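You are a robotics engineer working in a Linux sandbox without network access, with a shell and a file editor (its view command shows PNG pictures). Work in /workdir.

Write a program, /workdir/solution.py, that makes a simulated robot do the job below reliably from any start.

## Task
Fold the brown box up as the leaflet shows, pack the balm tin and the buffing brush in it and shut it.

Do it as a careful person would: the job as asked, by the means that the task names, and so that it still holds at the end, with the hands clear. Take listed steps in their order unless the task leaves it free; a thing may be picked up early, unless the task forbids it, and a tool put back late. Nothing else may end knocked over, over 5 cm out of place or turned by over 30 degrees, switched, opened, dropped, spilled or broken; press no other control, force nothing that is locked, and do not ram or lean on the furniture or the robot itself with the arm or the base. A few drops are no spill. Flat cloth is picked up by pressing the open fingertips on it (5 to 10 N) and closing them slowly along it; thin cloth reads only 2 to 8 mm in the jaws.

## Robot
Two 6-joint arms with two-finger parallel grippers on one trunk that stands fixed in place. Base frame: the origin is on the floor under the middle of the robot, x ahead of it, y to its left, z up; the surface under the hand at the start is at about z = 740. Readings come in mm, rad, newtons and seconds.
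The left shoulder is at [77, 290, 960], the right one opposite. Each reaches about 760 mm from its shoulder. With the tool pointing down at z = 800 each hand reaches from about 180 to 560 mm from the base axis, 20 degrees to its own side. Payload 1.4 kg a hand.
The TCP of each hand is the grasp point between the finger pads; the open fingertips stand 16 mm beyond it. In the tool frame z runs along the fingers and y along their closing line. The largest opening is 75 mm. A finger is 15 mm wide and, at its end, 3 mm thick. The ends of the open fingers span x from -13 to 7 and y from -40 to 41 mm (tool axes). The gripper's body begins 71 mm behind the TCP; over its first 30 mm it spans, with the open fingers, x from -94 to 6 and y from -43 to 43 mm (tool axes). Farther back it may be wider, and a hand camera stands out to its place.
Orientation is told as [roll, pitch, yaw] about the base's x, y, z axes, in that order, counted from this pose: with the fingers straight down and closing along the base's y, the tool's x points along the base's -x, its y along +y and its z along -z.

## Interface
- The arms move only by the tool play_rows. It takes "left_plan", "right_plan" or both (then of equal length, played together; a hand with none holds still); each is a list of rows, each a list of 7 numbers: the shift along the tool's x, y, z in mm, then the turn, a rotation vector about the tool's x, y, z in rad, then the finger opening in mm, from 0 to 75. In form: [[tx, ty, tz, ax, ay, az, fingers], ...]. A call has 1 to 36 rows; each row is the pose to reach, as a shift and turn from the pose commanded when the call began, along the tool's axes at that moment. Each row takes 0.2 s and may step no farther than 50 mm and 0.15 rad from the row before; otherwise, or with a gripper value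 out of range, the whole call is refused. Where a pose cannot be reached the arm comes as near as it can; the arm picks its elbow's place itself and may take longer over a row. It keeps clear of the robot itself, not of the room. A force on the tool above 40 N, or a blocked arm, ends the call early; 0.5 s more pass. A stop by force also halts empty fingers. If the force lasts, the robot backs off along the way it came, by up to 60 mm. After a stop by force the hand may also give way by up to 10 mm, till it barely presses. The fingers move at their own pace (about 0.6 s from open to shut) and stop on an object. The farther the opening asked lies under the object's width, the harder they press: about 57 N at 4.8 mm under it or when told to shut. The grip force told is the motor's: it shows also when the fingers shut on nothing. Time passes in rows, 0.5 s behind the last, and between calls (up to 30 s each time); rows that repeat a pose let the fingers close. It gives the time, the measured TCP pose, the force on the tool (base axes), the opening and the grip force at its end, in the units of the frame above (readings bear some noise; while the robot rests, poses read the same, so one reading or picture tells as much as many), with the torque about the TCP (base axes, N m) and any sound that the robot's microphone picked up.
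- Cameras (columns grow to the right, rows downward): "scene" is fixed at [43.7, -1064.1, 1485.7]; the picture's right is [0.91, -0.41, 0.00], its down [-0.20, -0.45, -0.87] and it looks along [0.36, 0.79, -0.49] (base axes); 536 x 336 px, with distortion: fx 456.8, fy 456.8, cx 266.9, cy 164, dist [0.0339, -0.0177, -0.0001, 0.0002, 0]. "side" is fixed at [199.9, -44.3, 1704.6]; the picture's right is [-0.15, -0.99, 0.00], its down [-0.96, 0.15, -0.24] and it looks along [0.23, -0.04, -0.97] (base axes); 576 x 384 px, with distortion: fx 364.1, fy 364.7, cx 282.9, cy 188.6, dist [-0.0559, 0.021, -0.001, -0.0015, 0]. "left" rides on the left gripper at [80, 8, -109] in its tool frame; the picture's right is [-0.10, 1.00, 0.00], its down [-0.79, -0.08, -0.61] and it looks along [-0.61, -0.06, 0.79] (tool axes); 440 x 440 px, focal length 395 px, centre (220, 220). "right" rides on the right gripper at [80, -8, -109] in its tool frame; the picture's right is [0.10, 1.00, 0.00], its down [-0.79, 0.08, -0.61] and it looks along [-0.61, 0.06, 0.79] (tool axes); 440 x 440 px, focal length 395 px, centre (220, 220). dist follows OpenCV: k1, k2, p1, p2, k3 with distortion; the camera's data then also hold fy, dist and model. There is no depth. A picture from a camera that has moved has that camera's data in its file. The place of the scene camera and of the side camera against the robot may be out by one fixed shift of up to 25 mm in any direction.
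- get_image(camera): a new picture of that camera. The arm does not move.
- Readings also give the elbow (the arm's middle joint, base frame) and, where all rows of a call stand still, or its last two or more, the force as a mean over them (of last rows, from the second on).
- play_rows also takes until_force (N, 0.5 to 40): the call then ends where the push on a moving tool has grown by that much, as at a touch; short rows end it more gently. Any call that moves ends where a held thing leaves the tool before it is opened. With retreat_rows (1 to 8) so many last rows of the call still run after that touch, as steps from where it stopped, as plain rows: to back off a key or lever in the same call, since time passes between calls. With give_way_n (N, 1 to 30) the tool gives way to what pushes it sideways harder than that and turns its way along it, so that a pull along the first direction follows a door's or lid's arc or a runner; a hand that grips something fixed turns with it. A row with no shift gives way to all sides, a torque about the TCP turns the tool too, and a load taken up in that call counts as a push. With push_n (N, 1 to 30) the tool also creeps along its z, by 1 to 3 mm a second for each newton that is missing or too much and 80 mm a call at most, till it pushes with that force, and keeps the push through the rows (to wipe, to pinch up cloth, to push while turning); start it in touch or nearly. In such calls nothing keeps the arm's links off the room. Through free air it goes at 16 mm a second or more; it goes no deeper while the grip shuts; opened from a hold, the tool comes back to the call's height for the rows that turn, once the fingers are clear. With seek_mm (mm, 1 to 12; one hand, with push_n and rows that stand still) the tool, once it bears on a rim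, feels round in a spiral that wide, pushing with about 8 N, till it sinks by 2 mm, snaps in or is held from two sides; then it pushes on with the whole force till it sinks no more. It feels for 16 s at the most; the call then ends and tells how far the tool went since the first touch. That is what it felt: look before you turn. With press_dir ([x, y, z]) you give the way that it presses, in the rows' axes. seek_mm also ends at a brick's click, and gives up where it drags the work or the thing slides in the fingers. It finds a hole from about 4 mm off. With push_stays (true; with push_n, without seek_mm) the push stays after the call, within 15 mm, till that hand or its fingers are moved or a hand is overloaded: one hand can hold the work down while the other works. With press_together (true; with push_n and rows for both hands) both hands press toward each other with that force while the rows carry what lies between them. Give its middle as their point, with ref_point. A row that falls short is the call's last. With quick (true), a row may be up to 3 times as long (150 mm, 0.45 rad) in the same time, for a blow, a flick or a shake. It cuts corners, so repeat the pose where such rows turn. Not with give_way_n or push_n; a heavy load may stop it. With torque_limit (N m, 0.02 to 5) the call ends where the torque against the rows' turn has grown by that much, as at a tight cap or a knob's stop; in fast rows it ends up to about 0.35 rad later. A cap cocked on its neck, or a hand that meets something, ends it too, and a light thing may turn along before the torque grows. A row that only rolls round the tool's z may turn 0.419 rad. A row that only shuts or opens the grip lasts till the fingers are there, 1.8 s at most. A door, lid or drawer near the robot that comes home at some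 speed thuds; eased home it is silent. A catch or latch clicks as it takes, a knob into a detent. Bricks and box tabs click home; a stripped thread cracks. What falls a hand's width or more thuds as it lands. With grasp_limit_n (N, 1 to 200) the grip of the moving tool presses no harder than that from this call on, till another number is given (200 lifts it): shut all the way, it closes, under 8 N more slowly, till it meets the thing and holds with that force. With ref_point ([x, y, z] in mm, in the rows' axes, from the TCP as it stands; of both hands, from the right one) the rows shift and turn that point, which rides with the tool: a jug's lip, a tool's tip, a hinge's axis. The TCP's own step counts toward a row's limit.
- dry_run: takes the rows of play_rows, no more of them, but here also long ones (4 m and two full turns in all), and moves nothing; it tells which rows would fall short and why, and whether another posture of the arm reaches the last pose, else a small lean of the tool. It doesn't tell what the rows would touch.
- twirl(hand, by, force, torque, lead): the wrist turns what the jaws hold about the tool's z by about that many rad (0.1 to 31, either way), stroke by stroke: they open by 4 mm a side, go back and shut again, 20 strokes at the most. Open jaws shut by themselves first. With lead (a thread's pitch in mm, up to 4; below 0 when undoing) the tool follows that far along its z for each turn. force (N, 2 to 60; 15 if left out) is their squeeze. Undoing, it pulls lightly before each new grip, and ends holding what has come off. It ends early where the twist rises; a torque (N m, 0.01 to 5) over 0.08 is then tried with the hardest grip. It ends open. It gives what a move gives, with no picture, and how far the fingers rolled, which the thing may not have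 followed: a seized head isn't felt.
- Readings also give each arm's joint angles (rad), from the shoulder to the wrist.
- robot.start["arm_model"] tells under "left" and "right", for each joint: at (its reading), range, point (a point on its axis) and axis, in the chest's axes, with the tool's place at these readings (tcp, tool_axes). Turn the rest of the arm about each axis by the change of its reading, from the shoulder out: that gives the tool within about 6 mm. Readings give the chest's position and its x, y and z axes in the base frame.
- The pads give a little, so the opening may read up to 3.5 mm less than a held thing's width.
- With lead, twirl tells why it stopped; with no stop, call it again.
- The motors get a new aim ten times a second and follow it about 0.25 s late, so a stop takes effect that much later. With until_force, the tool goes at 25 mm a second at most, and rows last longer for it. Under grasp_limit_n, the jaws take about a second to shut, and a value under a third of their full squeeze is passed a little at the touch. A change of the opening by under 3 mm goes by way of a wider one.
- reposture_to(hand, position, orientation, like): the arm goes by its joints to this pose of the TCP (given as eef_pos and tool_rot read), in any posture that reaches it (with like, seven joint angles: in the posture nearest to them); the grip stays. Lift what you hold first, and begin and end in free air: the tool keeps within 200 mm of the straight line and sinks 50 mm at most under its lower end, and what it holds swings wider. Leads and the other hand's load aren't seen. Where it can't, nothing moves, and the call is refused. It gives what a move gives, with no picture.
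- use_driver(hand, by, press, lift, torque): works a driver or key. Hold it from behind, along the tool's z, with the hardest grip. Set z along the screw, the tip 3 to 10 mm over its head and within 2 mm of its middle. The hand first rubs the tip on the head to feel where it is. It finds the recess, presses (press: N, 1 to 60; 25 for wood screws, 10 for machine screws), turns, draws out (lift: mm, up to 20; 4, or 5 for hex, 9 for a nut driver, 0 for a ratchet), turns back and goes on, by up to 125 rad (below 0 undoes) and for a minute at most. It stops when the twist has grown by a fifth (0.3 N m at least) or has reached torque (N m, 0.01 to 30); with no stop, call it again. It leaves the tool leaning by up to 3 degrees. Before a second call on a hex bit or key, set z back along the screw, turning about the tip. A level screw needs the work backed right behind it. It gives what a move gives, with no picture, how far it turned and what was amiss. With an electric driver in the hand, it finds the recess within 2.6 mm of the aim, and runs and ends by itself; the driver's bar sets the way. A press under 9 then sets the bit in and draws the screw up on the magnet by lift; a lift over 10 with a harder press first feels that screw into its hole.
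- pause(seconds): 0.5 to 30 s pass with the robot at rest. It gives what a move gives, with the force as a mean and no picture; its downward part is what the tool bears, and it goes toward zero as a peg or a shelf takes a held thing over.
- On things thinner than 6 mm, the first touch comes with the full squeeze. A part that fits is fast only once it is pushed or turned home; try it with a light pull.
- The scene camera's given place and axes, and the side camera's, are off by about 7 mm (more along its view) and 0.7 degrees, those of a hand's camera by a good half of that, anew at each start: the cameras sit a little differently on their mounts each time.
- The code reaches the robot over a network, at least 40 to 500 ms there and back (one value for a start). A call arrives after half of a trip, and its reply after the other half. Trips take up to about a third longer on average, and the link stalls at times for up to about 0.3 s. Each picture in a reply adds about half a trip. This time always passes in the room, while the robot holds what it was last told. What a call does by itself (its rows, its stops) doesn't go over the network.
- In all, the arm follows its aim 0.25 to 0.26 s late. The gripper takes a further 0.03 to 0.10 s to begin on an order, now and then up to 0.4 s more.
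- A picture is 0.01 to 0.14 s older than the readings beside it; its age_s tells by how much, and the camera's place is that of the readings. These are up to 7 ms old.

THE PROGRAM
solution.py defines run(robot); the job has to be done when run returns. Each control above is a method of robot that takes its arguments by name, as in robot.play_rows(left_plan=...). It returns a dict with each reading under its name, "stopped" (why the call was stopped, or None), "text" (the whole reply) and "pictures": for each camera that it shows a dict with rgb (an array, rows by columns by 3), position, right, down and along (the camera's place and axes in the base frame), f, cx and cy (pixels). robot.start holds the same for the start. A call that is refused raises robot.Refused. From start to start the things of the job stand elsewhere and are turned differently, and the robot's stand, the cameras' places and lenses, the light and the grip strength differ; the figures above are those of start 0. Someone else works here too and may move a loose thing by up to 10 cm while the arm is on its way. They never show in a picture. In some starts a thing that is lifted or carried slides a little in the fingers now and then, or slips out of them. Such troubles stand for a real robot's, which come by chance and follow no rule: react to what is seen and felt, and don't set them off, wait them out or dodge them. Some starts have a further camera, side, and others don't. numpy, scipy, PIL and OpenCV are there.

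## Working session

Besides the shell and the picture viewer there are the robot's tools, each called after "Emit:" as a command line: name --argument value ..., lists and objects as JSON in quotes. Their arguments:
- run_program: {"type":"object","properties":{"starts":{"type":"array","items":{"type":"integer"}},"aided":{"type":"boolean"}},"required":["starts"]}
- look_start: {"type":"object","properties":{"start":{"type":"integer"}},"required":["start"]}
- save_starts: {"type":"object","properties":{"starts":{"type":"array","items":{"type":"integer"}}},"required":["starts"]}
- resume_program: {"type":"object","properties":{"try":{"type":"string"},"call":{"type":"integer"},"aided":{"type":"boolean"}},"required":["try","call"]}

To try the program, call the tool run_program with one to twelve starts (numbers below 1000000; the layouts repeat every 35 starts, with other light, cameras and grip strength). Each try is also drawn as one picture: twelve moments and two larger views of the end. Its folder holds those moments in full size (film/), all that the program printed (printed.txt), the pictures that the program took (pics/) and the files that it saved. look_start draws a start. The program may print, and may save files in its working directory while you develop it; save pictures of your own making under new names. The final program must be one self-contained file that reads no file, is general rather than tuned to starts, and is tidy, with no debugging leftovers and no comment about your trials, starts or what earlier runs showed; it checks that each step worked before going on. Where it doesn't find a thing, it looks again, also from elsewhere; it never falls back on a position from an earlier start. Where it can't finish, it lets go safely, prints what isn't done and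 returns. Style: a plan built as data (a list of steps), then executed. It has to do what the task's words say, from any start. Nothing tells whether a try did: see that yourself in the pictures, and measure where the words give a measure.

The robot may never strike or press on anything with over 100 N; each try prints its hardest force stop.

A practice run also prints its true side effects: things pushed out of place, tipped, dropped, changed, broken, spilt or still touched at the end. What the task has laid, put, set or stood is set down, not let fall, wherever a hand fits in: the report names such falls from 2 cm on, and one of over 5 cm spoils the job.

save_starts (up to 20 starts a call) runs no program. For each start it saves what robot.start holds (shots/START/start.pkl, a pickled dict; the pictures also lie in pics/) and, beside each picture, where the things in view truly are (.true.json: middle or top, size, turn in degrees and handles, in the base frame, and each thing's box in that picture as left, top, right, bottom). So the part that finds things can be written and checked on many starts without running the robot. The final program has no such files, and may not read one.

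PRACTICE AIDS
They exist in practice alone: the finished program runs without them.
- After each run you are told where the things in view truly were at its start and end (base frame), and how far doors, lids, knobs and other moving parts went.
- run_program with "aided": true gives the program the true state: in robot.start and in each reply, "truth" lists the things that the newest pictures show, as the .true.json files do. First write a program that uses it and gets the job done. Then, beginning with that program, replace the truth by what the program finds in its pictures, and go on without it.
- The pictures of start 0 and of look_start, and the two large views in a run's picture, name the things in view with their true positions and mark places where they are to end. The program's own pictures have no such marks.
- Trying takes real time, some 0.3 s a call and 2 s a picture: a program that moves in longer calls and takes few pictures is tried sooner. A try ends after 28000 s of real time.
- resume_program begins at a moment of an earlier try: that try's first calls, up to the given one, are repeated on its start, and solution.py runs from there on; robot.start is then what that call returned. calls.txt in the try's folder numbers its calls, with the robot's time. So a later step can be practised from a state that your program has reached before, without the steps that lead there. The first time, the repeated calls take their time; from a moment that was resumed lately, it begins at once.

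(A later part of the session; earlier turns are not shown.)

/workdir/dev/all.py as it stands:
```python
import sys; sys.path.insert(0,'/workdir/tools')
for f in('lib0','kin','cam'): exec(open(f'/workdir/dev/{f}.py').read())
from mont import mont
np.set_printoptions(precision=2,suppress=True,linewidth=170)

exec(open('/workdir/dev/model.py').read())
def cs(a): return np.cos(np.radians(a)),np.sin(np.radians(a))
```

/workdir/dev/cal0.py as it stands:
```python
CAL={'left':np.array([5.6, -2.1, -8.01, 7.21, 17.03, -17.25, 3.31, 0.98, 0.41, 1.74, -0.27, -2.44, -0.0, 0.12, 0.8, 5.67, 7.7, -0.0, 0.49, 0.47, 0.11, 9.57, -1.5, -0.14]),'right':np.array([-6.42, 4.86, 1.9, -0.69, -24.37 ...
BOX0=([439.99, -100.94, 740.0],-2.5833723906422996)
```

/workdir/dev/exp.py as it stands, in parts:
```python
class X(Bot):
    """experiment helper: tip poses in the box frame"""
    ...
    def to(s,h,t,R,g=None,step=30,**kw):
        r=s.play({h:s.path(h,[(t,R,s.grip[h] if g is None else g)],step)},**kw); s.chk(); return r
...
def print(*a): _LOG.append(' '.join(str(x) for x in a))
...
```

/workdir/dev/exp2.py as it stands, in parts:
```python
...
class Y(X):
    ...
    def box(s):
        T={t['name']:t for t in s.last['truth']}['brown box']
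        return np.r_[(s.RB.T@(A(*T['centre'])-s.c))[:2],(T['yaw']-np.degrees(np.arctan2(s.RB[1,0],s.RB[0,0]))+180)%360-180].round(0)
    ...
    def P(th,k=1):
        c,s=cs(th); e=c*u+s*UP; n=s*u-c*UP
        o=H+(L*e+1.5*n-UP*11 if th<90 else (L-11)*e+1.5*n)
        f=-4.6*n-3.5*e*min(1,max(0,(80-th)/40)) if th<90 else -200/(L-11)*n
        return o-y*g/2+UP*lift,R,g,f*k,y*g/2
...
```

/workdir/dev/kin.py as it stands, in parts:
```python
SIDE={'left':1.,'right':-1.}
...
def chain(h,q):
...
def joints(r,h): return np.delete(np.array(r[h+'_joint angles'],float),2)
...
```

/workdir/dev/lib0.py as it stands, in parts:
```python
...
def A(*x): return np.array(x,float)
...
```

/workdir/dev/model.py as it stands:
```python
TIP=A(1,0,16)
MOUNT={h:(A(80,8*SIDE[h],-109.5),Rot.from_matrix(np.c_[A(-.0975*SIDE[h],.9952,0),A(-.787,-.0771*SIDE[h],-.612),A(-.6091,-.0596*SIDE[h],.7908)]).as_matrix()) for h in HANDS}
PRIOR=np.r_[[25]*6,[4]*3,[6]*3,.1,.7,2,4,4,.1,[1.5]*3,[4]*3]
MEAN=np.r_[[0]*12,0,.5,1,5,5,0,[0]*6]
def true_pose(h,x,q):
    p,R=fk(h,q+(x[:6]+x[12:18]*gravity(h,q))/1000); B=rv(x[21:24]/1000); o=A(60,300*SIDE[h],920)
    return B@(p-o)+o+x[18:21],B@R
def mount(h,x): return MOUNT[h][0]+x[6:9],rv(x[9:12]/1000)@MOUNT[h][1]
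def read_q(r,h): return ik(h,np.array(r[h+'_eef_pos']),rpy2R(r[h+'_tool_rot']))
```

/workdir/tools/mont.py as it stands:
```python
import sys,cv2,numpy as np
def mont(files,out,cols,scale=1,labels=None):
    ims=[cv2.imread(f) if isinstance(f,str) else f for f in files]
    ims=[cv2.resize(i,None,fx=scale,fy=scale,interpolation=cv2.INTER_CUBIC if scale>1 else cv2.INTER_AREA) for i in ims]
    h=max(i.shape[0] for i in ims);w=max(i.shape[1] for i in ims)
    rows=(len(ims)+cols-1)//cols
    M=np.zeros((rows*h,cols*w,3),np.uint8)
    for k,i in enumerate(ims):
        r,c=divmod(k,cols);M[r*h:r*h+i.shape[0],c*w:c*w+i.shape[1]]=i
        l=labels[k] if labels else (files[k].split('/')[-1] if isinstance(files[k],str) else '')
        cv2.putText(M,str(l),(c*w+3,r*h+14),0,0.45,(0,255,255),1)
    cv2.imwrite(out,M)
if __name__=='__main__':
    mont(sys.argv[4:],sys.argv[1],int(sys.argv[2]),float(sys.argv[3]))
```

Emit:
run_program --starts '[0]' --aided true

```text
start 0: the program ran to its end; ended at 86 s after 423 calls; force stops 0; side effects: none; picture: runs/025_start0/film.png
truly, at the start (base frame, mm): brown box middle [440.0, -101.0, 741.0], turned -148.0 degrees; balm tin middle [366.0, 123.0, 752.0], turned 37.0 degrees; brown box inside top [441.0, -103.0, 743.0], turned -148.0 degrees; buffing brush middle [637.0, 54.0, 754.0], turned 19.0 degrees; brown box right side middle [344.0, -161.0, 741.0], turned to 0.0 degrees (shut 90.0, open 0.0); brown box right front ear middle [294.0, -81.0, 741.0], turned to -0.0 degrees (shut 90.0, open 0.0); brown box inner wall middle [364.0, 19.0, 741.0], turned to 0.0 degrees (shut 90.0, open 0.0); brown box wall top middle [377.0, -1.0, 741.0], turned to -0.0 degrees (shut 90.0, open 0.0); brown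 box right back ear middle [394.0, -240.0, 741.0], turned to 0.0 degrees (shut 90.0, open 0.0); brown box front wall middle [391.0, -22.0, 741.0], turned to -0.0 degrees (shut 90.0, open 0.0); brown box left front ear middle [485.0, 39.0, 741.0], turned to -0.0 degrees (shut 90.0, open 0.0); brown box back wall middle [490.0, -180.0, 741.0], turned to -0.0 degrees (shut 90.0, open 0.0); brown box right lid wing middle [450.0, -312.0, 741.0], turned to 0.0 degrees (shut 90.0, open 0.0); brown box lid middle [536.0, -255.0, 741.0], turned to 0.0 degrees (shut 90.0, open 0.0); brown box left side middle [536.0, -41.0, 741.0], turned to 0.0 degrees (shut 90.0, open 0.0); brown box left back ear middle [585.0, -120.0, 741.0], turned to 0.0 degrees (shut 90.0, open 0.0)
truly, at the end (base frame, mm): brown box middle [440.0, -101.0, 741.0], turned -148.0 degrees; balm tin middle [366.0, 123.0, 752.0], turned 37.0 degrees; brown box inside top [441.0, -103.0, 743.0], turned -148.0 degrees; buffing brush middle [637.0, 54.0, 754.0], turned 19.0 degrees; brown box right back ear middle [394.0, -240.0, 741.0], turned to 0.0 degrees (shut 90.0, open 0.0); brown box right lid wing middle [450.0, -312.0, 741.0], turned to 0.0 degrees (shut 90.0, open 0.0); brown box right side middle [344.0, -161.0, 741.0], turned to 0.0 degrees (shut 90.0, open 0.0); brown box back wall middle [490.0, -180.0, 741.0], turned to -0.0 degrees (shut 90.0, open 0.0); brown box lid middle [536.0, -255.0, 741.0], turned to 0.0 degrees (shut 90.0, open 0.0); brown box right front ear middle [294.0, -81.0, 741.0], turned to -0.0 degrees (shut 90.0, open 0.0); brown box lid flap middle [581.0, -326.0, 741.0], turned to 0.0 degrees (shut 90.0, open 0.0); brown box front wall middle [391.0, -22.0, 741.0],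 turned to -0.0 degrees (shut 90.0, open 0.0); brown box wall top middle [377.0, -1.0, 741.0], turned to -0.0 degrees (shut 90.0, open 0.0); brown box left lid wing middle [625.0, -203.0, 741.0], turned to 0.0 degrees (shut 90.0, open 0.0); brown box left back ear middle [585.0, -120.0, 741.0], turned to 0.0 degrees (shut 90.0, open 0.0); brown box inner wall middle [364.0, 19.0, 741.0], turned to 0.0 degrees (shut 90.0, open 0.0)
truly, parts that move: brown box right side turns from 90 (shut) to 0 (open) degrees: 0 at the start, 0 to 0 on the way, 0 at the end; brown box right front ear turns from 90 (shut) to 0 (open) degrees: -0 at the start, -0 to -0 on the way, -0 at the end; brown box inner wall turns from 90 (shut) to 0 (open) degrees: 0 at the start, 0 to 0 on the way, 0 at the end; brown box wall top turns from 90 (shut) to 0 (open) degrees: -0 at the start, -0 to -0 on the way, -0 at the end; brown box right back ear turns from 90 (shut) to 0 (open) degrees: 0 at the start, 0 to 0 on the way, 0 at the end; brown box front wall turns from 90 (shut) to 0 (open) degrees: -0 at the start, -0 to -0 on the way, -0 at the end; brown box left front ear turns from 90 (shut) to 0 (open) degrees: -0 at the start, -0 to -0 on the way, -0 at the end; brown box back wall turns from 90 (shut) to 0 (open) degrees: -0 at the start, -0 to -0 on the way, -0 at the end
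```

```bash
cd /workdir; cat > /tmp/b.py <<'EOF'
exec(open('/workdir/dev/all.py').read())
import re,collections
S=[s for s in pickle.load(open('/workdir/runs/025_start0/store.pkl','rb')) if isinstance(s[1],str)]
print(len(S),collections.Counter(re.sub(r'[\d.]+','#',(re.search(r'\(row \d+: ([^;]*)',t) or [0,'ok'])[1]) for _,t in S))
def balls(h,q,g=75):
    p,R,J,ax=chain(h,q); s=SIDE[h]; T=lambda *v:p+R@A(*v); out=[]
    def cap(a,b,r,n,k): out.extend([np.r_[a+(b-a)*t,r,k] for t in np.linspace(0,1,n)])
    cap(J[2],J[3],35,8,0); cap(J[3],J[4],35,3,1); a=ax[4]*s; cap(J[4]+a*50,J[4]+a*75,38,2,2)
    cap(T(-44,0,-170),T(-44,0,-95),30,4,3); cap(T(85,8*s,-116),T(85,8*s,-116),22,1,4); cap(T(0,8*s,-118),T(55,8*s,-118),8,4,5)
    for y in(-1,1):
        cap(T(-88,y*30,-72),T(-6,y*30,-72),17,4,6)
        cap(T(-92,y*(g/2+14),-56),T(-6,y*(g/2+14),-56),14,4,7)
    return np.array(out),J
o=[];ok=[]
def feat(q):
    B,J=balls('right',q); T=B[8:]
    slab=np.hypot(np.maximum(B[:,0]-130,0),np.maximum(B[:,2]-890,0))-B[:,3]
    base=np.hypot(np.hypot(T[:,0]-60,T[:,1]+300),np.maximum(T[:,2]-990,0))-T[:,3]
    d=J[2]-J[1]; t=np.clip((T[:,:3]-J[1])@d/(d@d),0,1); up=np.linalg.norm(T[:,:3]-J[1]-t[:,None]*d,axis=1)-T[:,3]
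    G=B[13:]; d=J[3]-J[2]; t=np.clip((G[:,:3]-J[2])@d/(d@d),0,1); fo=np.linalg.norm(G[:,:3]-J[2]-t[:,None]*d,axis=1)-G[:,3]
    return [slab.min(),base.min(),up.min(),fo.min(),B[slab.argmin(),4],T[base.argmin(),4],T[up.argmin(),4],G[fo.argmin(),4],*np.degrees(q[1:])]
for Q,t in S:
    m=re.search(r'\(row (\d+): the arm would meet the robot',t)
    if m: o.append(feat(Q[int(m[1])-1]))
    elif 'row' not in t.split('\n')[0] or 'short by' not in t: ok.append(feat(Q[-1]))
o=np.array(o);ok=np.array(ok); print(len(o),len(ok))
print(o[np.argsort(o[:,0])][::max(1,len(o)//45)].round(0).astype(int))
print(np.percentile(ok[:,:4],[0,1,5,25],axis=0))
EOF
python3 /tmp/b.py
```

```text
420 Counter({'ok': 286, "the arm would meet the robot's body": 131, 'joint # at its end (# is at the shoulder)': 3})
131 286
[[ -38  102   86   41    2    1    1    3   44  165  -58   46   61]
 [ -22  112   92   41    4    1    1    3   -3  163   -6   67 -101]
 [ -22   77   98   41    4    4    4    3    1  153   14   65  -16]
 [ -22  108  115   41    4    7    1    3   -6  157   25   63  -65]
 [ -22  134  116   41    4    1    1    3  -10  157   13  114   72]
 [ -22  141  148   42    4    4    4    3   15  134   31  146   42]
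 [ -17  205  158   40    6    7    7    3   36  105   84  125  -46]
 [ -15   75   79   41    4    4    4    3  -33  159   27  126   40]
 [ -14  107   99   40    7    1    1    3  -23  162   10   92  -86]
 [ -14  187  183   40    7    7    7    3   60  100   80   85   78]
 [ -13  231  174   42    2    4    4    3   33  119   36  143  -40]
 [ -11  170  168   40    7    7    1    3    3  140   35   88  -88]
 [  -9   73   75   40    4    4    1    3  -33  165   27   84  -37]
 [  -8   84   84   40    7    7    7    3  -24  154   44   83   65]
 [  -5  132  121   41    7    7    7    3   18  127   71  121  -67]
 [  -3   67   94   41    4    4    4    3  -13  161    5  124   16]
 [  -2  280  202   42    4    1    1    3   38  124    3  149   86]
 [  -1   79  103   41    7    4    4    3   38  150   10  121  -22]
 [   1  258  204   41    4    4    4    3   41   91   54  122   22]
 [   3  220  170   42    1    1    1    3   34  139  -28  139  -63]
 [   3  158  153   40    7    7    4    3    7  134   45   94  -48]
 [   4   72   66   40    4    1    1    3  -25  170    9   96  -47]
 [   5   78   78   40    7    7    7    3  -18  152   50   80   86]
 [   7  115  124   42    1    4    4    3   42  149    2   43   43]
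 [   7  206  165   41    2    4    4    3   39  106   48  135    4]
 [   9  184  185   41    4    7    7    3   40  114   63  118   70]
 [  10   69   66   40    4    4    4    3    6  150   25   74   21]
 [  11  284  205   42    3    7    1    3   27  122   22  151  -77]
 [  12   82   88   41    7    7    7    3  -19  154   44   67  -74]
 [  13  152  128   40    4    1    1    3   -1  154   12   84   87]
 [  14  130  108   41    7    1    1    3    1  159  -11   51 -101]
 [  15  112   59   41    7    7    4    3   26  125   81   61   11]
 [  15   73   60   41    4    4    4    3   13  140   37  110    8]
 [  16  335  217   41    2    7    1    3   47   90   55  132  -75]
 [  17   85   78   40    7    4    4    3  -27  159   34   95  -38]
 [  21  238  203   40    7    7    1    3   20  123   33   91  -55]
 [  21  103  126   41    4    4    4    3    8  150    5   51  -10]
 [  22  109   99   40    7    1    1    3  -18  162   16   89  -93]
 [  23  193  159   41    4    1    1    3    4  144    0  124   49]
 [  23  214  157   41    7    4    4    3   38  110   57  117  -25]
 [  24  145  113   41    7    1    1    3   22  158  -36   69  -51]
 [  24  168  144   41    7    4    1    3    6  149   -2  124  -44]
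 [  25  106   96   40    4    4    1    3  -13  162  -12   91   -3]
 [  25  203  174   40    7    4    1    3   10  138   22  108  -53]
 [  26  173  181   41    7    7    7    3   28  129   45  122  -58]
 [  26  197  162   41    4    4    1    3   26  142  -21  121   22]
 [  26  147   87   41    7    4    4    3   36  113   77  123   27]
 [  27  108   93   40    7    1    1    3  -11  163    8   88 -109]
 [  28  185  183   41    7    7    4    3   18  133   37  126  -58]
 [  28   98   77   41    7    4    4    3   17  129   61  125   37]
 [  28  227  201   42    4    4    1    3   29  124   25  150   62]
 [  28  241  214   41    7    7    1    3   29  113   52  125  -58]
 [  29  133  119   40    7    4    4    3   15  139   33  106  -30]
 [  29  153  155   40    7    4    4    3   23  132   20   96  -14]
 [  30  258  187   41    7    7    4    3   57   88   80  124  -48]
 [  30  135  124   40    7    4    4    3   15  138   28  102  -26]
 [  31  106  123   41    7    7    4    3   21  148   27   62   50]
 [  31  122  128   42    7    4    1    3   19  153    3   36  -54]
 [  32   94   80   40    7    4    4    3   -7  146   45   86   40]
 [  34   60   41   41    7    7    7    3  -26  143   69  113  -36]
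 [  47   55   36   41    7    4    4    3    0  141   48  123    7]
 [  63   58   38   40    7    7    7    3  -34  144   70   90   86]
 [  69   44   37   40    7    4    4    3  -24  138   54   98   -1]
 [  74   50   34   41    7    4    4    3   -8  135   65   58  -19]
 [  78   55   41   40    7    7    7    3  -50  143   68  107   67]
 [  89   42   34   41    4    4    4    3  -23  139   54   71   -9]]
[[-38.    40.43  33.52  39.17]
 [-20.87  48.99  48.77  39.78]
 [ -7.89  76.67  60.33  40.3 ]
 [ 23.44 109.65  97.8   40.31]]
```

```bash
cd /workdir; cat >> /tmp/b.py <<'EOF'
print('fit')
bad=[];good=[]
for Q,t in S:
    m=re.search(r'\(row (\d+): the arm would meet the robot',t)
    if m:
        k=int(m[1])-1; f=feat(Q[k])
        if f[1]>65 and f[2]>50: bad.append(balls('right',Q[k])[0])
    elif 'short by' not in t: good.append(balls('right',Q[-1])[0])
bad=np.array(bad);good=np.array(good)
def d(B,x,z): return (np.hypot(np.maximum(B[...,0]-x,0),np.maximum(B[...,2]-z,0))-B[...,3]).min(1)
for x in(130,140,150,160,170):
    print(x,[(z,int(d(bad,x,z).max()),int((d(good,x,z)<d(bad,x,z).max()).sum())) for z in(880,890,900,910,920)])
EOF
python3 /tmp/b.py | sed -n '/^fit/,$p'
```

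```text
fit
130 [(880, 49, 139), (890, 49, 157), (900, 49, 176), (910, 49, 195), (920, 49, 203)]
140 [(880, 39, 128), (890, 39, 144), (900, 39, 168), (910, 39, 185), (920, 39, 197)]
150 [(880, 29, 114), (890, 29, 133), (900, 29, 153), (910, 29, 171), (920, 29, 191)]
160 [(880, 24, 116), (890, 19, 118), (900, 19, 142), (910, 19, 158), (920, 19, 180)]
170 [(880, 24, 140), (890, 14, 123), (900, 9, 124), (910, 9, 145), (920, 9, 166)]
```

```bash
cd /workdir; cat >> /tmp/b.py <<'EOF'
print('pos')
def near(B):
    D=np.hypot(np.maximum(B[:,0]-150,0),np.maximum(B[:,2]-890,0))-B[:,3]; i=D.argmin(); return np.r_[B[i],D[i]]
import matplotlib; 
EOF
sed -i '$ d' /tmp/b.py; cat >> /tmp/b.py <<'EOF'
im=np.full((700,1400,3),255,np.uint8)
for k,(arr,col) in enumerate(((good,(0,160,0)),(bad,(0,0,255)))):
    for B in arr:
        x,y,z,r,kk,D=near(B)
        if D<40:
            cv2.putText(im,str(int(kk)),(int((x-r-60)*4),int((1000-z)*3)),0,.45,col,1); cv2.putText(im,str(int(kk)),(int(700+(y+600)*1),int((1000-z)*3)),0,.45,col,1)
for x in range(80,220,20): cv2.putText(im,str(x),((x-60)*4,690),0,.4,(0,0,0),1)
for y in range(-600,100,100): cv2.putText(im,str(y),(700+y+600,690),0,.4,(0,0,0),1)
for z in range(780,1000,20): cv2.putText(im,str(z),(0,(1000-z)*3),0,.4,(0,0,0),1)
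cv2.imwrite('/workdir/v/a.png',im)
EOF
python3 /tmp/b.py >/dev/null
```

```text
(no output)
```

View /workdir/v/a.png

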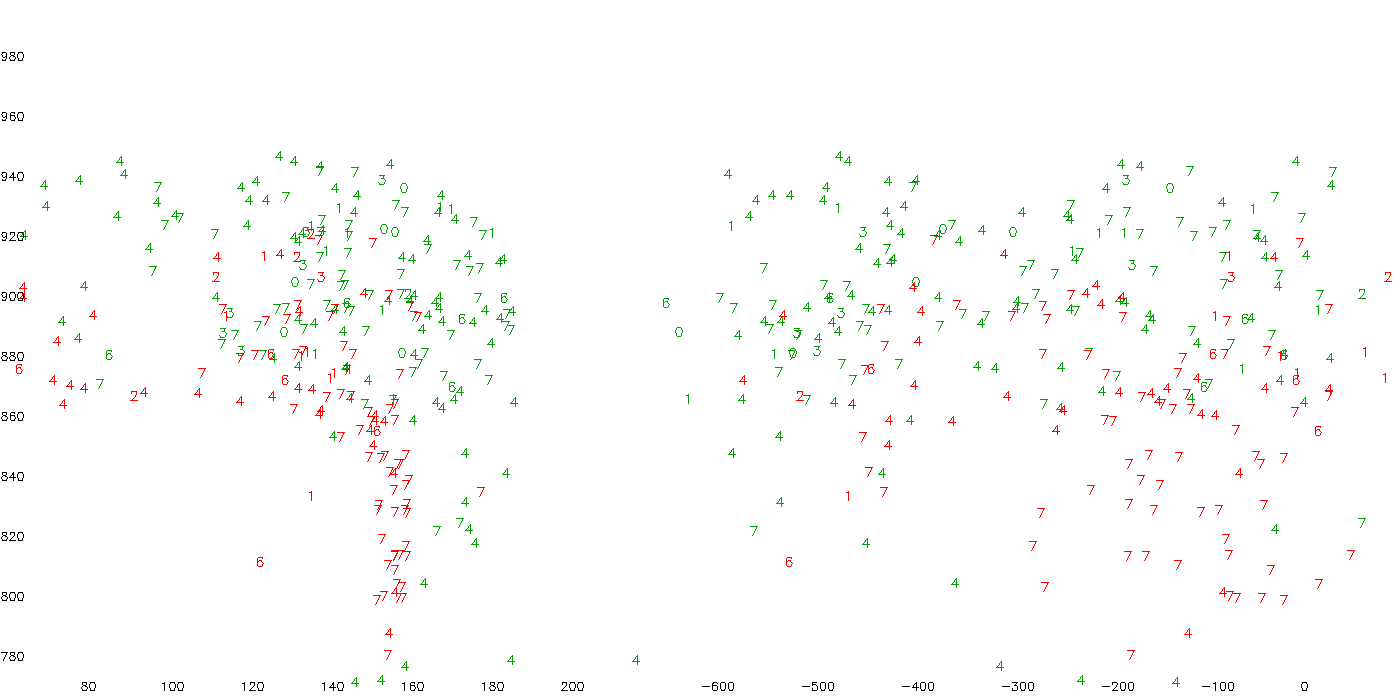

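```bash
cd /workdir; cat >> /tmp/b.py <<'EOF'
print('rest')
for Q,t in S:
    m=re.search(r'\(row (\d+): the arm would meet the robot.s body; short by ([\d.]+) mm and ([\d.]+)',t)
    if m:
        q=Q[int(m[1])-1]; B=balls('right',q)[0]; f=feat(q)
        if d(B[None],162,865)[0]>0: print(int(d(B[None],162,865)[0]),np.round(f[1:3]).astype(int),int(f[5]),int(f[6]),np.degrees(q).round(0).astype(int),m[2],m[3],B[np.argmin(np.hypot(B[:,0]-60,B[:,1]+300)-B[:,3]+1000*(B[:,4]<1))].round(0).astype(int))
print((d(good,162,865)<0).sum())
EOF
python3 /tmp/b.py | sed -n '/^rest/,$p'
```

```text
rest
16 [71 73] 4 4 [ 47 -44 165  14  86  25] 5.0 0.017 [ 113 -243 1074   35    1]
19 [55 36] 4 4 [ 39   0 141  48 123   7] 5.0 0.052 [ 130 -269  971   22    4]
17 [123 127] 4 4 [-22  39 126  48 112  35] 3.0 0.017 [ 204 -313  880   22    4]
22 [114 111] 7 7 [ 16   0 142  47  73 -52] 7.0 0.052 [ 170 -234  900   14    7]
1 [85 78] 4 4 [ 17 -27 159  34  95 -38] 4.0 0.035 [ 142 -370  939   22    4]
2 [258 204] 4 4 [ 73  41  91  54 122  22] 4.0 0.017 [135 -30 913  22   4]
88 [58 38] 7 7 [-30 -34 144  70  90  86] 5.0 0.087 [ 125 -332  967   14    7]
13 [78 71] 1 1 [ 20 -41 161  44 105  94] 5.0 0.052 [ 143 -269 1089   35    1]
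14 [82 88] 7 7 [ -8 -19 154  44  67 -74] 7.0 0.07 [ 155 -292  893   14    7]
13 [116 110] 4 4 [ 39  10 137  27  63 -11] 6.0 0.017 [ 172 -219  901   22    4]
39 [96 85] 7 7 [-56 -32 153  47  92  92] 4.0 0.052 [ 129 -400 1110   35    1]
16 [84 84] 7 7 [-40 -24 154  44  83  65] 5.0 0.07 [ 149 -340  902   14    7]
1 [158 153] 7 4 [ 53   7 134  45  94 -48] 5.0 0.052 [ 164 -163  891   14    7]
83 [44 37] 4 4 [ 35 -24 138  54  98  -1] 5.0 0.017 [ 119 -278 1010   22    4]
19 [58 37] 4 4 [-23   8 140  49  68  -6] 4.0 0.017 [ 134 -331  959   22    4]
17 [78 78] 7 7 [-10 -18 152  50  80  86] 4.0 0.052 [ 150 -319  902   14    7]
56 [60 41] 7 7 [ 43 -26 143  69 113 -36] 5.0 0.087 [ 128 -271  963   14    7]
32 [223 128] 4 4 [61 36 89 76 92  5] 6.0 0.017 [ 177  -86 1011   22    4]
103 [55 41] 7 7 [ 11 -50 143  68 107  67] 6.0 0.052 [ 123 -287 1176   35    1]
91 [42 34] 4 4 [-14 -19 138  58 102  16] 5.0 0.017 [ 122 -297 1009   22    4]
10 [75 79] 4 4 [ 70 -33 159  27 126  40] 4.0 0.017 [  59 -203  897   22    4]
93 [47 35] 4 4 [ 10 -21 140  52 113  19] 4.0 0.017 [ 125 -276  990   22    4]
1 [69 66] 4 4 [-34   6 150  25  74  21] 3.0 0.017 [ 151 -300  914   22    4]
7 [59 44] 7 7 [-59   2 142  68  74  35] 4.0 0.07 [ 106 -356  936   14    7]
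20 [94 80] 4 4 [ 22  -7 146  45  86  40] 3.0 0.0 [ 108 -195  965   22    4]
17 [140 109] 4 4 [ 15  15 141  40  34  41] 6.0 0.035 [ 169 -182 1010   22    4]
96 [42 34] 4 4 [ -1 -23 139  54  71  -9] 7.0 0.017 [ 122 -312 1001   22    4]
22 [47 56] 7 6 [  -4  -37  158   52  100 -113] 4.0 0.052 [ 121 -299  902   14    7]
66 [50 34] 4 4 [-21  -8 135  65  58 -19] 5.0 0.035 [ 119 -338 1007   22    4]
0 [94 87] 1 1 [-54 -22 165   4  64 -83] 3.0 0.017 [ 129 -395 1045   35    1]
0 [72 66] 1 1 [ 14 -25 170   9  96 -47] 4.0 0.035 [ 155 -276 1032   35    1]
0 [198 156] 7 1 [ 66  20 144   6 131 -96] 5.0 0.052 [ 181 -126  795   14    7]
83 [59 41] 7 7 [ -3 -18 139  77  77  91] 3.0 0.035 [ 133 -297  976   14    7]
65 [50 38] 4 4 [ 26 -13 137  56 115   5] 5.0 0.035 [ 129 -287 1009   22    4]
27
```

```bash
cd /workdir; cat >> /tmp/b.py <<'EOF'
print('rule')
def rule(q):
    B,J=balls('right',q); T=B[8:]
    slab=(np.hypot(np.maximum(B[:,0]-168,0),np.maximum(B[:,2]-880,0))-B[:,3]).min()
    def seg(P,a,b):
        d=b-a; t=np.clip((P[:,:3]-a)@d/(d@d),0,1); return (np.linalg.norm(P[:,:3]-a-t[:,None]*d,axis=1)-P[:,3]).min()
    return slab,seg(T,A(60,-300,800),A(60,-300,960)),seg(T,J[1],J[2]),seg(B[B[:,4]>=4],J[2],J[3]),np.degrees(q[2]),np.degrees(q[3])
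R_=[];G_=[]
for Q,t in S:
    m=re.search(r'\(row (\d+): the arm would meet the robot',t)
    if m: R_.append(rule(Q[int(m[1])-1]))
    elif 'short by' not in t: G_.append(rule(Q[-1]))
R_=np.array(R_);G_=np.array(G_)
k=lambda X:(X[:,0]>0)&(X[:,1]>75)&(X[:,2]>55)
print(R_[k(R_)].round(0)); print(k(G_).mean()); X=G_[k(G_)]; print(X[np.argsort(X[:,3])][:10].round(0))
EOF
python3 /tmp/b.py | sed -n '/^rule/,$p'
```

```text
rule
[[ 11. 123. 127. 124. 126.  48.]
 [  6. 114. 111. 127. 142.  47.]
 [ 25.  96.  85. 123. 153.  47.]
 [  2.  84.  84. 119. 154.  44.]
 [  3.  78.  78. 118. 152.  50.]
 [ 16. 227. 128. 103.  89.  76.]
 [  4.  94.  80. 121. 146.  45.]
 [  2. 146. 109.  96. 141.  40.]]
0.7552447552447552
[[147. 358. 123.  79.  29.  86.]
 [  8. 110.  83.  82. 166. -14.]
 [185. 353. 129.  83.  35.  84.]
 [ 31. 183. 153.  90. 146. -14.]
 [ 55. 101.  79.  92. 167. -10.]
 [ 16.  87.  65.  94. 170. -10.]
 [ 24. 169.  85.  94. 111.  79.]
 [ 45. 114.  88.  95. 128.  75.]
 [ 26. 322. 186.  96.  76.  52.]
 [ 55. 297. 200.  96.  99.  48.]]
```

```bash
mkdir -p /workdir/src; cd /workdir/src; cat > a_math.py <<'EOF'
import copy
import itertools

import cv2
import numpy as np
from scipy import ndimage
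from scipy.optimize import least_squares
from scipy.sparse import csr_matrix
from scipy.sparse.csgraph import dijkstra
from scipy.spatial.transform import Rotation

# ---------------------------------------------------------------- geometry


def vec(*values):
    return np.array(values, float)


EX, EY, UP = np.eye(3)
HAND_DOWN = np.diag([-1., 1., -1.])


def unit(v):
    return v / np.linalg.norm(v, axis=-1, keepdims=True)


def norm(v):
    return np.linalg.norm(v, axis=-1)


def cos_sin(degrees):
    return np.cos(np.radians(degrees)), np.sin(np.radians(degrees))


def turn(rotation_vector):
    return Rotation.from_rotvec(rotation_vector).as_matrix()


def turn_vector(matrix):
    return Rotation.from_matrix(matrix).as_rotvec()


def about(axis, angle):
    """Rotation matrices about a coordinate axis, for any array of angles in rad."""
    i, j = (axis + 1) % 3, (axis + 2) % 3
    matrix = np.zeros(np.shape(angle) + (3, 3))
    matrix[..., axis, axis] = 1
    matrix[..., i, i] = matrix[..., j, j] = np.cos(angle)
    matrix[..., j, i] = np.sin(angle)
    matrix[..., i, j] = -matrix[..., j, i]
    return matrix


def apply(matrix, v):
    return np.einsum('...ij,...j->...i', matrix, v)


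def wrap(angle):
    return (angle + np.pi) % (2 * np.pi) - np.pi


def tool_axes(pointing, closing):
    z = unit(pointing)
    y = unit(closing - z * (z @ closing))
    return np.c_[np.cross(y, z), y, z]


def to_segment(points, a, b):
    """Distance of points [..., n, 3] from the segments a-b [..., 3]."""
    d = (b - a)[..., None, :]
    w = points - a[..., None, :]
    t = np.clip((w * d).sum(-1) / (d * d).sum(-1), 0, 1)
    return norm(w - t[..., None] * d)


class Trouble(Exception):
    """A step that did not go as planned."""


EOF
cat > b_kin.py <<'EOF'
# ---------------------------------------------------------------- the arms' shape

SIDE = {'left': 1., 'right': -1.}
Q_LOW = vec(-2.583, -1.535, 0.45, -1.535, 0.035, -2.059)
Q_HIGH = vec(3.019, 2.059, 3.054, 1.535, 3.106, 2.059)
FLANGE_TO_TOOL = np.array([[0, 0, 1.], [0, 1, 0], [-1, 0, 0]])
WRIST_TO_TCP = vec(166.3, 0, -44)
UPPER_ARM, FOREARM, WRIST = vec(0, 0, 264), vec(245, 0, 60), vec(74, 0, 0)
TIP = vec(1, 0, 16)                              # between the fingers' ends, in tool axes
STIFFNESS = vec(300, 330, 220, 28, 17, 10)       # N m / rad, as the motors read it
FLEX = vec(0, .5, 1, 5, 5, 0) / 1000             # rad / N m, which the motors don't read
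SLAB_FRONT, SLAB_TOP = 170., 886.                # the plate that the arms stand on


def shoulder(hand):
    return vec(60, 300 * SIDE[hand], 960)


def chain(hand, q):
    """TCP, tool axes, and a point on each joint with its axis, for joint angles [..., 6]."""
    s = SIDE[hand]
    r1 = about(2, -s * q[..., 0])
    r2 = r1 @ about(1, q[..., 1])
    r3 = r2 @ about(1, q[..., 2] - np.pi / 2)
    r4 = r3 @ about(1, q[..., 3])
    r5 = r4 @ about(2, s * (q[..., 4] - np.pi / 2))
    r6 = r5 @ about(0, -s * q[..., 5])
    p2 = shoulder(hand) + 20 * r1[..., 0]
    p3 = p2 + r2 @ UPPER_ARM
    p4 = p3 + r3 @ FOREARM
    p5 = p4 + r4 @ WRIST
    points = np.stack([shoulder(hand) + 0 * p2, p2, p3, p4, p5, p5], -2)
    axes = np.stack([-s * r1[..., 2], r1[..., 1], r1[..., 1], r1[..., 1], s * r4[..., 2], -s * r5[..., 0]], -2)
    return p5 + r6 @ WRIST_TO_TCP, r6 @ FLANGE_TO_TOOL, points, axes


def elbow_angles(out, up):
    """Joints 2 and 3 that bring joint 4 so far out and up; NaN beyond the reach."""
    l1, l2 = norm(UPPER_ARM), norm(FOREARM)
    c = (out ** 2 + up ** 2 - l1 ** 2 - l2 ** 2) / (2 * l1 * l2)
    bend = np.arccos(np.where(np.abs(c) <= 1, c, np.nan))
    return (np.arctan2(out, up) - np.arctan2(l2 * np.sin(bend), l1 + l2 * c),
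            bend + np.arctan2(FOREARM[2], FOREARM[0]))


def solve(hand, tcp, axes):
    """Joint angles for TCP poses [..., 3], [..., 3, 3]."""
    s = SIDE[hand]
    flange = axes @ FLANGE_TO_TOOL.T
    w = tcp - flange @ WRIST_TO_TCP - shoulder(hand)
    heading = np.arctan2(w[..., 1], w[..., 0])
    m = about(2, -heading) @ flange
    swing = np.arcsin(np.clip(m[..., 1, 0], -1, 1))
    dip = np.arctan2(-m[..., 2, 0], m[..., 0, 0])
    roll = np.arctan2(-m[..., 1, 2], m[..., 1, 1])
    q2, q3 = elbow_angles(np.hypot(w[..., 0], w[..., 1]) - 20 - WRIST[0] * np.cos(dip),
                          w[..., 2] + WRIST[0] * np.sin(dip))
    return np.stack([-s * heading, q2, q3, dip - q2 - q3 + np.pi / 2, np.pi / 2 + s * swing, -s * roll], -1)


def solve_tip(hand, tip, axes):
    return solve(hand, tip - axes @ TIP, axes)


def joint_room(q):
    """The least distance of any joint from its ends, in rad."""
    return np.nan_to_num(np.minimum(q - Q_LOW, Q_HIGH - q).min(-1), nan=-9.)


def raised(q, up, out):
    """The posture with the wrist carried up and out, and its own joints unchanged."""
    p = about(1, q[1]) @ (UPPER_ARM + about(1, q[2] - np.pi / 2) @ FOREARM)
    return np.r_[q[0], elbow_angles(p[0] + out, p[2] + up), q[3:]]


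def gravity_torque(hand, q):
    tcp, axes, points, joint_axes = chain(hand, q)
    links = [(1.5, points[1:3].mean(0)), (1., points[2:4].mean(0)), (.45, points[3:5].mean(0)),
             (.4, points[4]), (.8, tcp + axes @ vec(-35, 0, -95))]
    torque = np.zeros(6)
    for last, (mass, centre) in enumerate(links, 2):
        torque[:last] += (joint_axes * np.cross(centre - points, -9.81e-3 * mass * UP)).sum(1)[:last]
    return torque


def tool_balls(hand, gap):
    """Balls (x, y, z, radius) in tool axes that fill the hand; the fingers' ends come last."""
    y = 8 * SIDE[hand]
    rods = [((-44, 0, -170), (-44, 0, -95), 30, 4), ((85, y, -116), (85, y, -116), 22, 1),
            ((20, y, -118), (50, y, -118), 8, 2)]
    for x0, x1, out, z, radius, count in ((-88, -6, 30 - gap / 2, -72, 17, 4), (-92, -6, 14, -56, 14, 4),
                                          (-52, -3, 8, -32, 9, 4), (-22, 0, 3, -10, 6, 3), (1, 1, 1, 11, 4, 1)):
        for s in (-1, 1):
            rods.append(((x0, s * (gap / 2 + out), z), (x1, s * (gap / 2 + out), z), radius, count))
    return np.vstack([np.c_[np.linspace(a, b, count), np.full(count, radius)] for a, b, radius, count in rods])


def arm_balls(hand, q, gap=75.):
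    """Centres [..., n, 3] and radii of balls that fill forearm, wrist and hand, and the joints' points."""
    tcp, axes, points, joint_axes = chain(hand, q)
    elbow, j4, j5 = (points[..., k, :] for k in (2, 3, 4))
    motor = SIDE[hand] * joint_axes[..., 4, :]
    arm = [elbow + (j4 - elbow) * t for t in np.linspace(.1, 1, 6)]
    arm += [(j4 + j5) / 2, j5, j5 + 50 * motor, j5 + 75 * motor]
    tool = tool_balls(hand, gap)
    centres = np.concatenate([np.stack(arm, -2), tcp[..., None, :] + tool[:, :3] @ np.swapaxes(axes, -1, -2)], -2)
    return centres, np.r_[[35] * 8, 38, 38, tool[:, 3]], points


def body_room(centres, radii, points):
    """Clearance in mm between an arm's hand and the robot's own plate, base and upper arm."""
    slab = np.hypot(np.maximum(centres[..., 0] - SLAB_FRONT, 0), np.maximum(centres[..., 2] - SLAB_TOP, 0)) - radii
    base, hand, size = points[..., 0, :], centres[..., 6:, :], radii[6:]
    return np.minimum.reduce([slab.min(-1),
                              (to_segment(hand, base - 160 * UP, base) - size).min(-1) - 76,
                              (to_segment(hand, points[..., 1, :], points[..., 2, :]) - size).min(-1) - 56])


def mutual_room(a, a_radii, b, b_radii):
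    """Clearance in mm between two sets of balls."""
    squared = (a * a).sum(-1)[..., None] + (b * b).sum(-1)[..., None, :] - 2 * a @ np.swapaxes(b, -1, -2)
    return (np.sqrt(np.maximum(squared, 0)) - a_radii[:, None] - b_radii).min((-1, -2))


# A calibration holds: joint offsets (mrad), the camera's shift (mm) and turn (mrad) on the hand,
# the joints' sag under gravity (mrad / N m), and the shift (mm) and turn (mrad) of the arm's foot.
CAL_MEAN = np.r_[[0] * 12, 0, .5, 1, 5, 5, 0, [0] * 6]
CAL_SPREAD = np.r_[[25] * 6, [4] * 3, [6] * 3, .1, .7, 2, 4, 4, .1, [1.5] * 3, [4] * 3]


def true_pose(hand, cal, q):
    """Where the TCP truly is when the motors read q."""
    tcp, axes = chain(hand, q + (cal[:6] + cal[12:18] * gravity_torque(hand, q)) / 1000)[:2]
    lean = turn(cal[21:24] / 1000)
    return shoulder(hand) + lean @ (tcp - shoulder(hand)) + cal[18:21], lean @ axes


def camera_mount(hand, cal):
    s = SIDE[hand]
    axes = tool_axes(vec(-.6091, -.0596 * s, .7908), vec(-.787, -.0771 * s, -.612))
    return vec(80, 8 * s, -109.5) + cal[6:9], turn(cal[9:12] / 1000) @ axes


EOF
cat > /tmp/t1.py <<'EOF'
import sys
old={}; exec(open('/workdir/dev/all.py').read(),old); exec(open('/workdir/dev/cal0.py').read(),old)
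for f in('a_math','b_kin'): exec(open(f'/workdir/src/{f}.py').read())
rng=np.random.default_rng(0)
for h in SIDE:
    q=rng.uniform(Q_LOW,Q_HIGH,(2000,6)); q[:,0]=rng.uniform(-1,1,2000); q[:,1]=rng.uniform(0,1,2000); q[:,2]=rng.uniform(1,2.2,2000)
    p,R,_,_=chain(h,q); print(np.nanpercentile(abs(solve(h,p,R)-q).max(1),[50,90]), abs(old['fk'](h,q[0])[0]-p[0]).max(), abs(old['gravity'](h,q[0])-gravity_torque(h,q[0])).max(), abs(old['MOUNT'][h][1]-camera_mount(h,CAL_MEAN)[1]).max())
    print(old['true_pose'](h,old['CAL'][h],q[0])[0]-true_pose(h,old['CAL'][h],q[0])[0])
import time; t=time.time(); q=solve(h,np.tile(p,(100,1)),np.tile(R,(100,1,1))); print(time.time()-t); t=time.time(); B=arm_balls(h,q[:20000]); body_room(*B); print(time.time()-t,B[0].shape)
EOF
python3 /tmp/t1.py
```

```text
[0. 0.] 0.0 8.881784197001252e-16 3.6984494356677444e-05
[-0.06 -0.38 -0.  ]
[0. 0.] 0.0 1.7763568394002505e-15 3.6984494356677444e-05
[-0.34  0.19 -0.  ]
0.13048934936523438
0.19925713539123535 (20000, 49, 3)
```

```bash
cd /workdir/src; cat > c_box.py <<'EOF'
# ---------------------------------------------------------------- the box

TABLE = 740.
CARD = 3.


class Panel:
    """A panel of the flat blank. In the box's axes x runs across and y towards the lid."""

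    def __init__(self, parent, hinge, outward, outline):
        self.parent = parent
        self.hinge = vec(*hinge, CARD / 2)
        self.outward = vec(*outward, 0)
        self.along = np.cross(self.outward, UP)
        self.outline = np.c_[outline, np.full(len(outline), CARD / 2)]
        x, y = self.outline[:, :2].T
        if x @ np.roll(y, -1) < y @ np.roll(x, -1):
            self.outline = self.outline[::-1]
        self.length = ((self.outline - self.hinge) @ self.outward).max()


def symmetric(*half):
    return list(half) + [(-x, y) for x, y in half[::-1]]


def blank_panels():
    panels = {
        'base': Panel(None, (0, 0), (0, 1), symmetric((91.5, -71.5), (91.5, 71.5))),
        'front wall': Panel('base', (0, -71.5), (0, -1), symmetric((92.5, -71.5), (93.3, -114.5))),
        'wall top': Panel('front wall', (0, -114.5), (0, -1), symmetric((88.6, -114.5), (88.8, -121.3))),
        'inner wall': Panel('wall top', (0, -121.3), (0, -1), symmetric((88.8, -121.3), (86.1, -162.8))),
        'back wall': Panel('base', (0, 71.5), (0, 1), symmetric((91.8, 71.5), (91.9, 114.6))),
        'lid': Panel('back wall', (0, 114.6), (0, 1), symmetric((87, 114.6), (87, 247.5))),
        'flap': Panel('lid', (0, 247.5), (0, 1), symmetric((83.3, 247.5), (70.9, 284.1)))}
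    for name, s in (('right', 1), ('left', -1)):
        def mirrored(*outline):
            return [(s * x, y) for x, y in outline]
        side = name + ' side'
        panels[side] = Panel('base', (91.5 * s, 0), (s, 0), mirrored((91.5, -68), (135, -68), (135, 68), (91.5, 68)))
        panels[name + ' front ear'] = Panel(side, (114 * s, -68), (0, -1), mirrored(
            (94.8, -68), (94.8, -124.5), (122.8, -124.5), (133, -103.9), (132.8, -68)))
        panels[name + ' back ear'] = Panel(side, (114 * s, 68), (0, 1), mirrored(
            (94.8, 68), (94.8, 119.5), (123.1, 119.5), (133.1, 99), (132.9, 68)))
        panels[name + ' wing'] = Panel('lid', (87 * s, 194), (s, 0), mirrored(
            (87, 120.1), (99.7, 125.5), (111.1, 138.6), (122.6, 159.7), (122.6, 229), (87, 242.5)))
        panels[name + ' tab'] = Panel('inner wall', (50 * s, -162.8), (0, -1), mirrored(
            (33, -162.8), (34, -165.8), (66, -165.8), (67, -162.8)))
    return panels


PANELS = blank_panels()


def inside(outline, points, slack=0.):
    """Which points lie within a convex outline that runs anticlockwise."""
    a = outline[:, :2]
    d = unit(np.roll(a, -1, 0) - a)
    w = points[..., None, :2] - a
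    return (d[:, 0] * w[..., 1] - d[:, 1] * w[..., 0] > -slack).all(-1)


def panel_points(panel, spacing):
    """Points spread over a panel and along its rim."""
    low, high = panel.outline.min(0), panel.outline.max(0)
    grid = np.array(list(itertools.product(np.arange(low[0], high[0], spacing),
                                           np.arange(low[1], high[1], spacing), [CARD / 2])))
    rim = [np.linspace(a, b, int(norm(b - a) / spacing) + 1, endpoint=False)
           for a, b in zip(panel.outline, np.roll(panel.outline, -1, 0))]
    return np.vstack(rim + [grid[inside(panel.outline, grid, -spacing / 3)]])


PANEL_POINTS = {name: panel_points(panel, 12.) for name, panel in PANELS.items()}


class Box:
    """The box's place on the table (x, y, yaw) and the angle of each crease in degrees."""

    def __init__(self, place, angles=None):
        self.place = np.array(place, float)
        self.angles = {name: 0. for name in PANELS}
        self.angles.update(angles or {})

    def changed(self, angles=None, place=None):
        return Box(self.place if place is None else place, {**self.angles, **(angles or {})})

    @property
    def origin(self):
        return vec(*self.place[:2], TABLE)

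    @property
    def axes(self):
        return about(2, self.place[2])

    def to_world(self, points):
        return points @ self.axes.T + self.origin

    def to_box(self, points):
        return (points - self.origin) @ self.axes

    def folds(self):
        """For each panel the rotation and shift that take it from the flat blank to where it is now."""
        folds = {None: (np.eye(3), np.zeros(3))}
        for name, panel in PANELS.items():
            rotation, shift = folds[panel.parent]
            own = turn(panel.along * np.radians(self.angles[name])) if self.angles[name] else np.eye(3)
            folds[name] = rotation @ own, shift + rotation @ (panel.hinge - own @ panel.hinge)
        return folds

    def point(self, name, flat):
        rotation, shift = self.folds()[name]
        return np.asarray(flat, float) @ rotation.T + shift

    def cloud(self, without=()):
        """Points all over the card, in the box's axes."""
        folds = self.folds()
        return np.vstack([points @ folds[name][0].T + folds[name][1]
                          for name, points in PANEL_POINTS.items() if name not in without])


EOF
cat > d_arm.py <<'EOF'
# ---------------------------------------------------------------- moving the arms


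class Way:
    """A waypoint of the fingers' ends: place, tool axes, opening, and the force they are to exert at an offset."""

    def __init__(self, tip, axes, gap, force=0 * UP, offset=0 * UP):
        self.tip, self.axes, self.gap, self.force, self.offset = tip, axes, gap, force, offset

    def moved(self, shift=0 * UP, gap=None, force=0 * UP):
        return Way(self.tip + shift, self.axes, self.gap if gap is None else gap, force, self.offset)

    def back(self, distance, gap=None):
        return self.moved(-distance * self.axes[:, 2], gap)

    def on(self, box):
        """From the box's axes into the world's."""
        axes = box.axes
        return Way(box.to_world(self.tip), axes @ self.axes, self.gap, axes @ self.force, axes @ self.offset)

    def balls(self, hand):
        balls = tool_balls(hand, self.gap)
        return self.tip + (balls[:, :3] - TIP) @ self.axes.T, balls[:, 3]


class Arm:
    def __init__(self, link, name):
        self.link, self.name = link, name
        self.cal = CAL_MEAN.copy()
        self.aim = self.reading()
        self.aim_gap = min(self.gap, 75.)

    def read(self, what):
        return np.array(self.link.reply[f'{self.name}_{what}'], float)

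    def reading(self):
        return self.read('eef_pos'), Rotation.from_euler('xyz', self.read('tool_rot')).as_matrix() @ HAND_DOWN

    @property
    def gap(self):
        return float(self.read('finger_gap'))

    @property
    def force(self):
        return self.read('contact_force')

    @property
    def q(self):
        return solve(self.name, *self.reading())

    def now(self):
        tcp, axes = true_pose(self.name, self.cal, self.q)
        return Way(tcp + axes @ TIP, axes, self.aim_gap)

    def posture(self, way):
        """The joint angles to ask for, so that the fingers truly get to the waypoint and exert its force."""
        goal = way.tip - way.axes @ TIP
        tcp, axes = goal, way.axes
        for _ in range(3):
            q = solve(self.name, tcp, axes)
            if joint_room(q) < -.05:
                raise Trouble(f'a place is out of the {self.name} arm\'s reach')
            true_tcp, true_axes = true_pose(self.name, self.cal, q)
            tcp, axes = tcp + goal - true_tcp, way.axes @ true_axes.T @ axes
        _, _, points, joint_axes = chain(self.name, q)
        torque = (joint_axes * np.cross(way.tip + way.offset - points, way.force)).sum(1) / 1000
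        return np.clip(q + torque * (1 / STIFFNESS + FLEX), Q_LOW + .002, Q_HIGH - .002)

    def play(self, rows, **options):
        """Runs rows of (TCP, axes, opening)."""
        for first in range(0, len(rows), 36):
            part = rows[first:first + 36]
            tcp, axes = self.aim
            plan = [[*(axes.T @ (p - tcp)), *turn_vector(axes.T @ r), gap] for p, r, gap in part]
            reply = self.link.call('play_rows', **{self.name + '_plan': np.array(plan, float).tolist()}, **options)
            self.aim, self.aim_gap = part[-1][:2], part[-1][2]
            if reply['stopped'] or 'short by' in reply['text']:
                self.aim, self.aim_gap = self.reading(), min(self.gap, 75.)
                raise Trouble(f'the {self.name} arm stopped: {reply["stopped"] or "out of reach"}')

    def follow(self, ways, step=30., **options):
        """Goes straight from waypoint to waypoint, by at most step mm a row."""
        rows = []
        tcp, axes = self.aim
        for way in ways:
            goal, goal_axes = chain(self.name, self.posture(way))[:2]
            spin = turn_vector(goal_axes @ axes.T)
            count = int(max(norm(goal - tcp) / step, norm(spin) / .13)) + 1
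            rows += [(tcp + (goal - tcp) * t, turn(spin * t) @ axes, way.gap) for t in np.arange(1, count + 1) / count]
            tcp, axes = goal, goal_axes
        self.play(rows, **options)

    def swing(self, postures, gap):
        """Goes from posture to posture by the joints."""
        rows = []
        for a, b in zip(postures, postures[1:]):
            for count in range(1, 200):
                tcp, axes = chain(self.name, np.linspace(a, b, count + 1))[:2]
                spin = turn_vector(axes[1:] @ np.swapaxes(axes[:-1], 1, 2))
                if norm(np.diff(tcp, axis=0)).max() < 42 and norm(spin).max() < .135:
                    break
            rows += [(p, r, gap) for p, r in zip(tcp[1:], axes[1:])]
        self.play(rows)

    def grip(self, gap, rows=3, **options):
        self.play([(*self.aim, gap)] * rows, **options)

    def settle(self):
        """In free air: counts further moves from where the hand has got to."""
        self.aim = self.reading()

    def land(self, way, press):
        """Sets the fingers down and presses; returns the waypoint that does so."""
        self.follow([way.moved(14 * UP), way.moved(5 * UP)], step=10)
        self.settle()
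        self.follow([way.moved(UP)] + [way.moved(force=-UP * press * k) for k in (.3, .65, 1, 1)])
        way = way.moved(-UP * np.clip((press - self.force[2]) / 3, -3, 3), force=-UP * press)
        self.follow([way])
        return way


class Link:
    """The robot and its latest reply."""

    def __init__(self, robot):
        self.robot, self.reply = robot, robot.start

    def call(self, control, **arguments):
        try:
            self.reply = getattr(self.robot, control)(**arguments)
        except self.robot.Refused as refusal:
            raise Trouble(f'{control} was refused: {refusal}') from None
        return self.reply

    def wait(self, seconds):
        self.call('pause', seconds=seconds)

    def picture(self, camera):
        return self.robot.get_image(camera=camera)['pictures'][camera]


EOF
```

```text
(no output)
```

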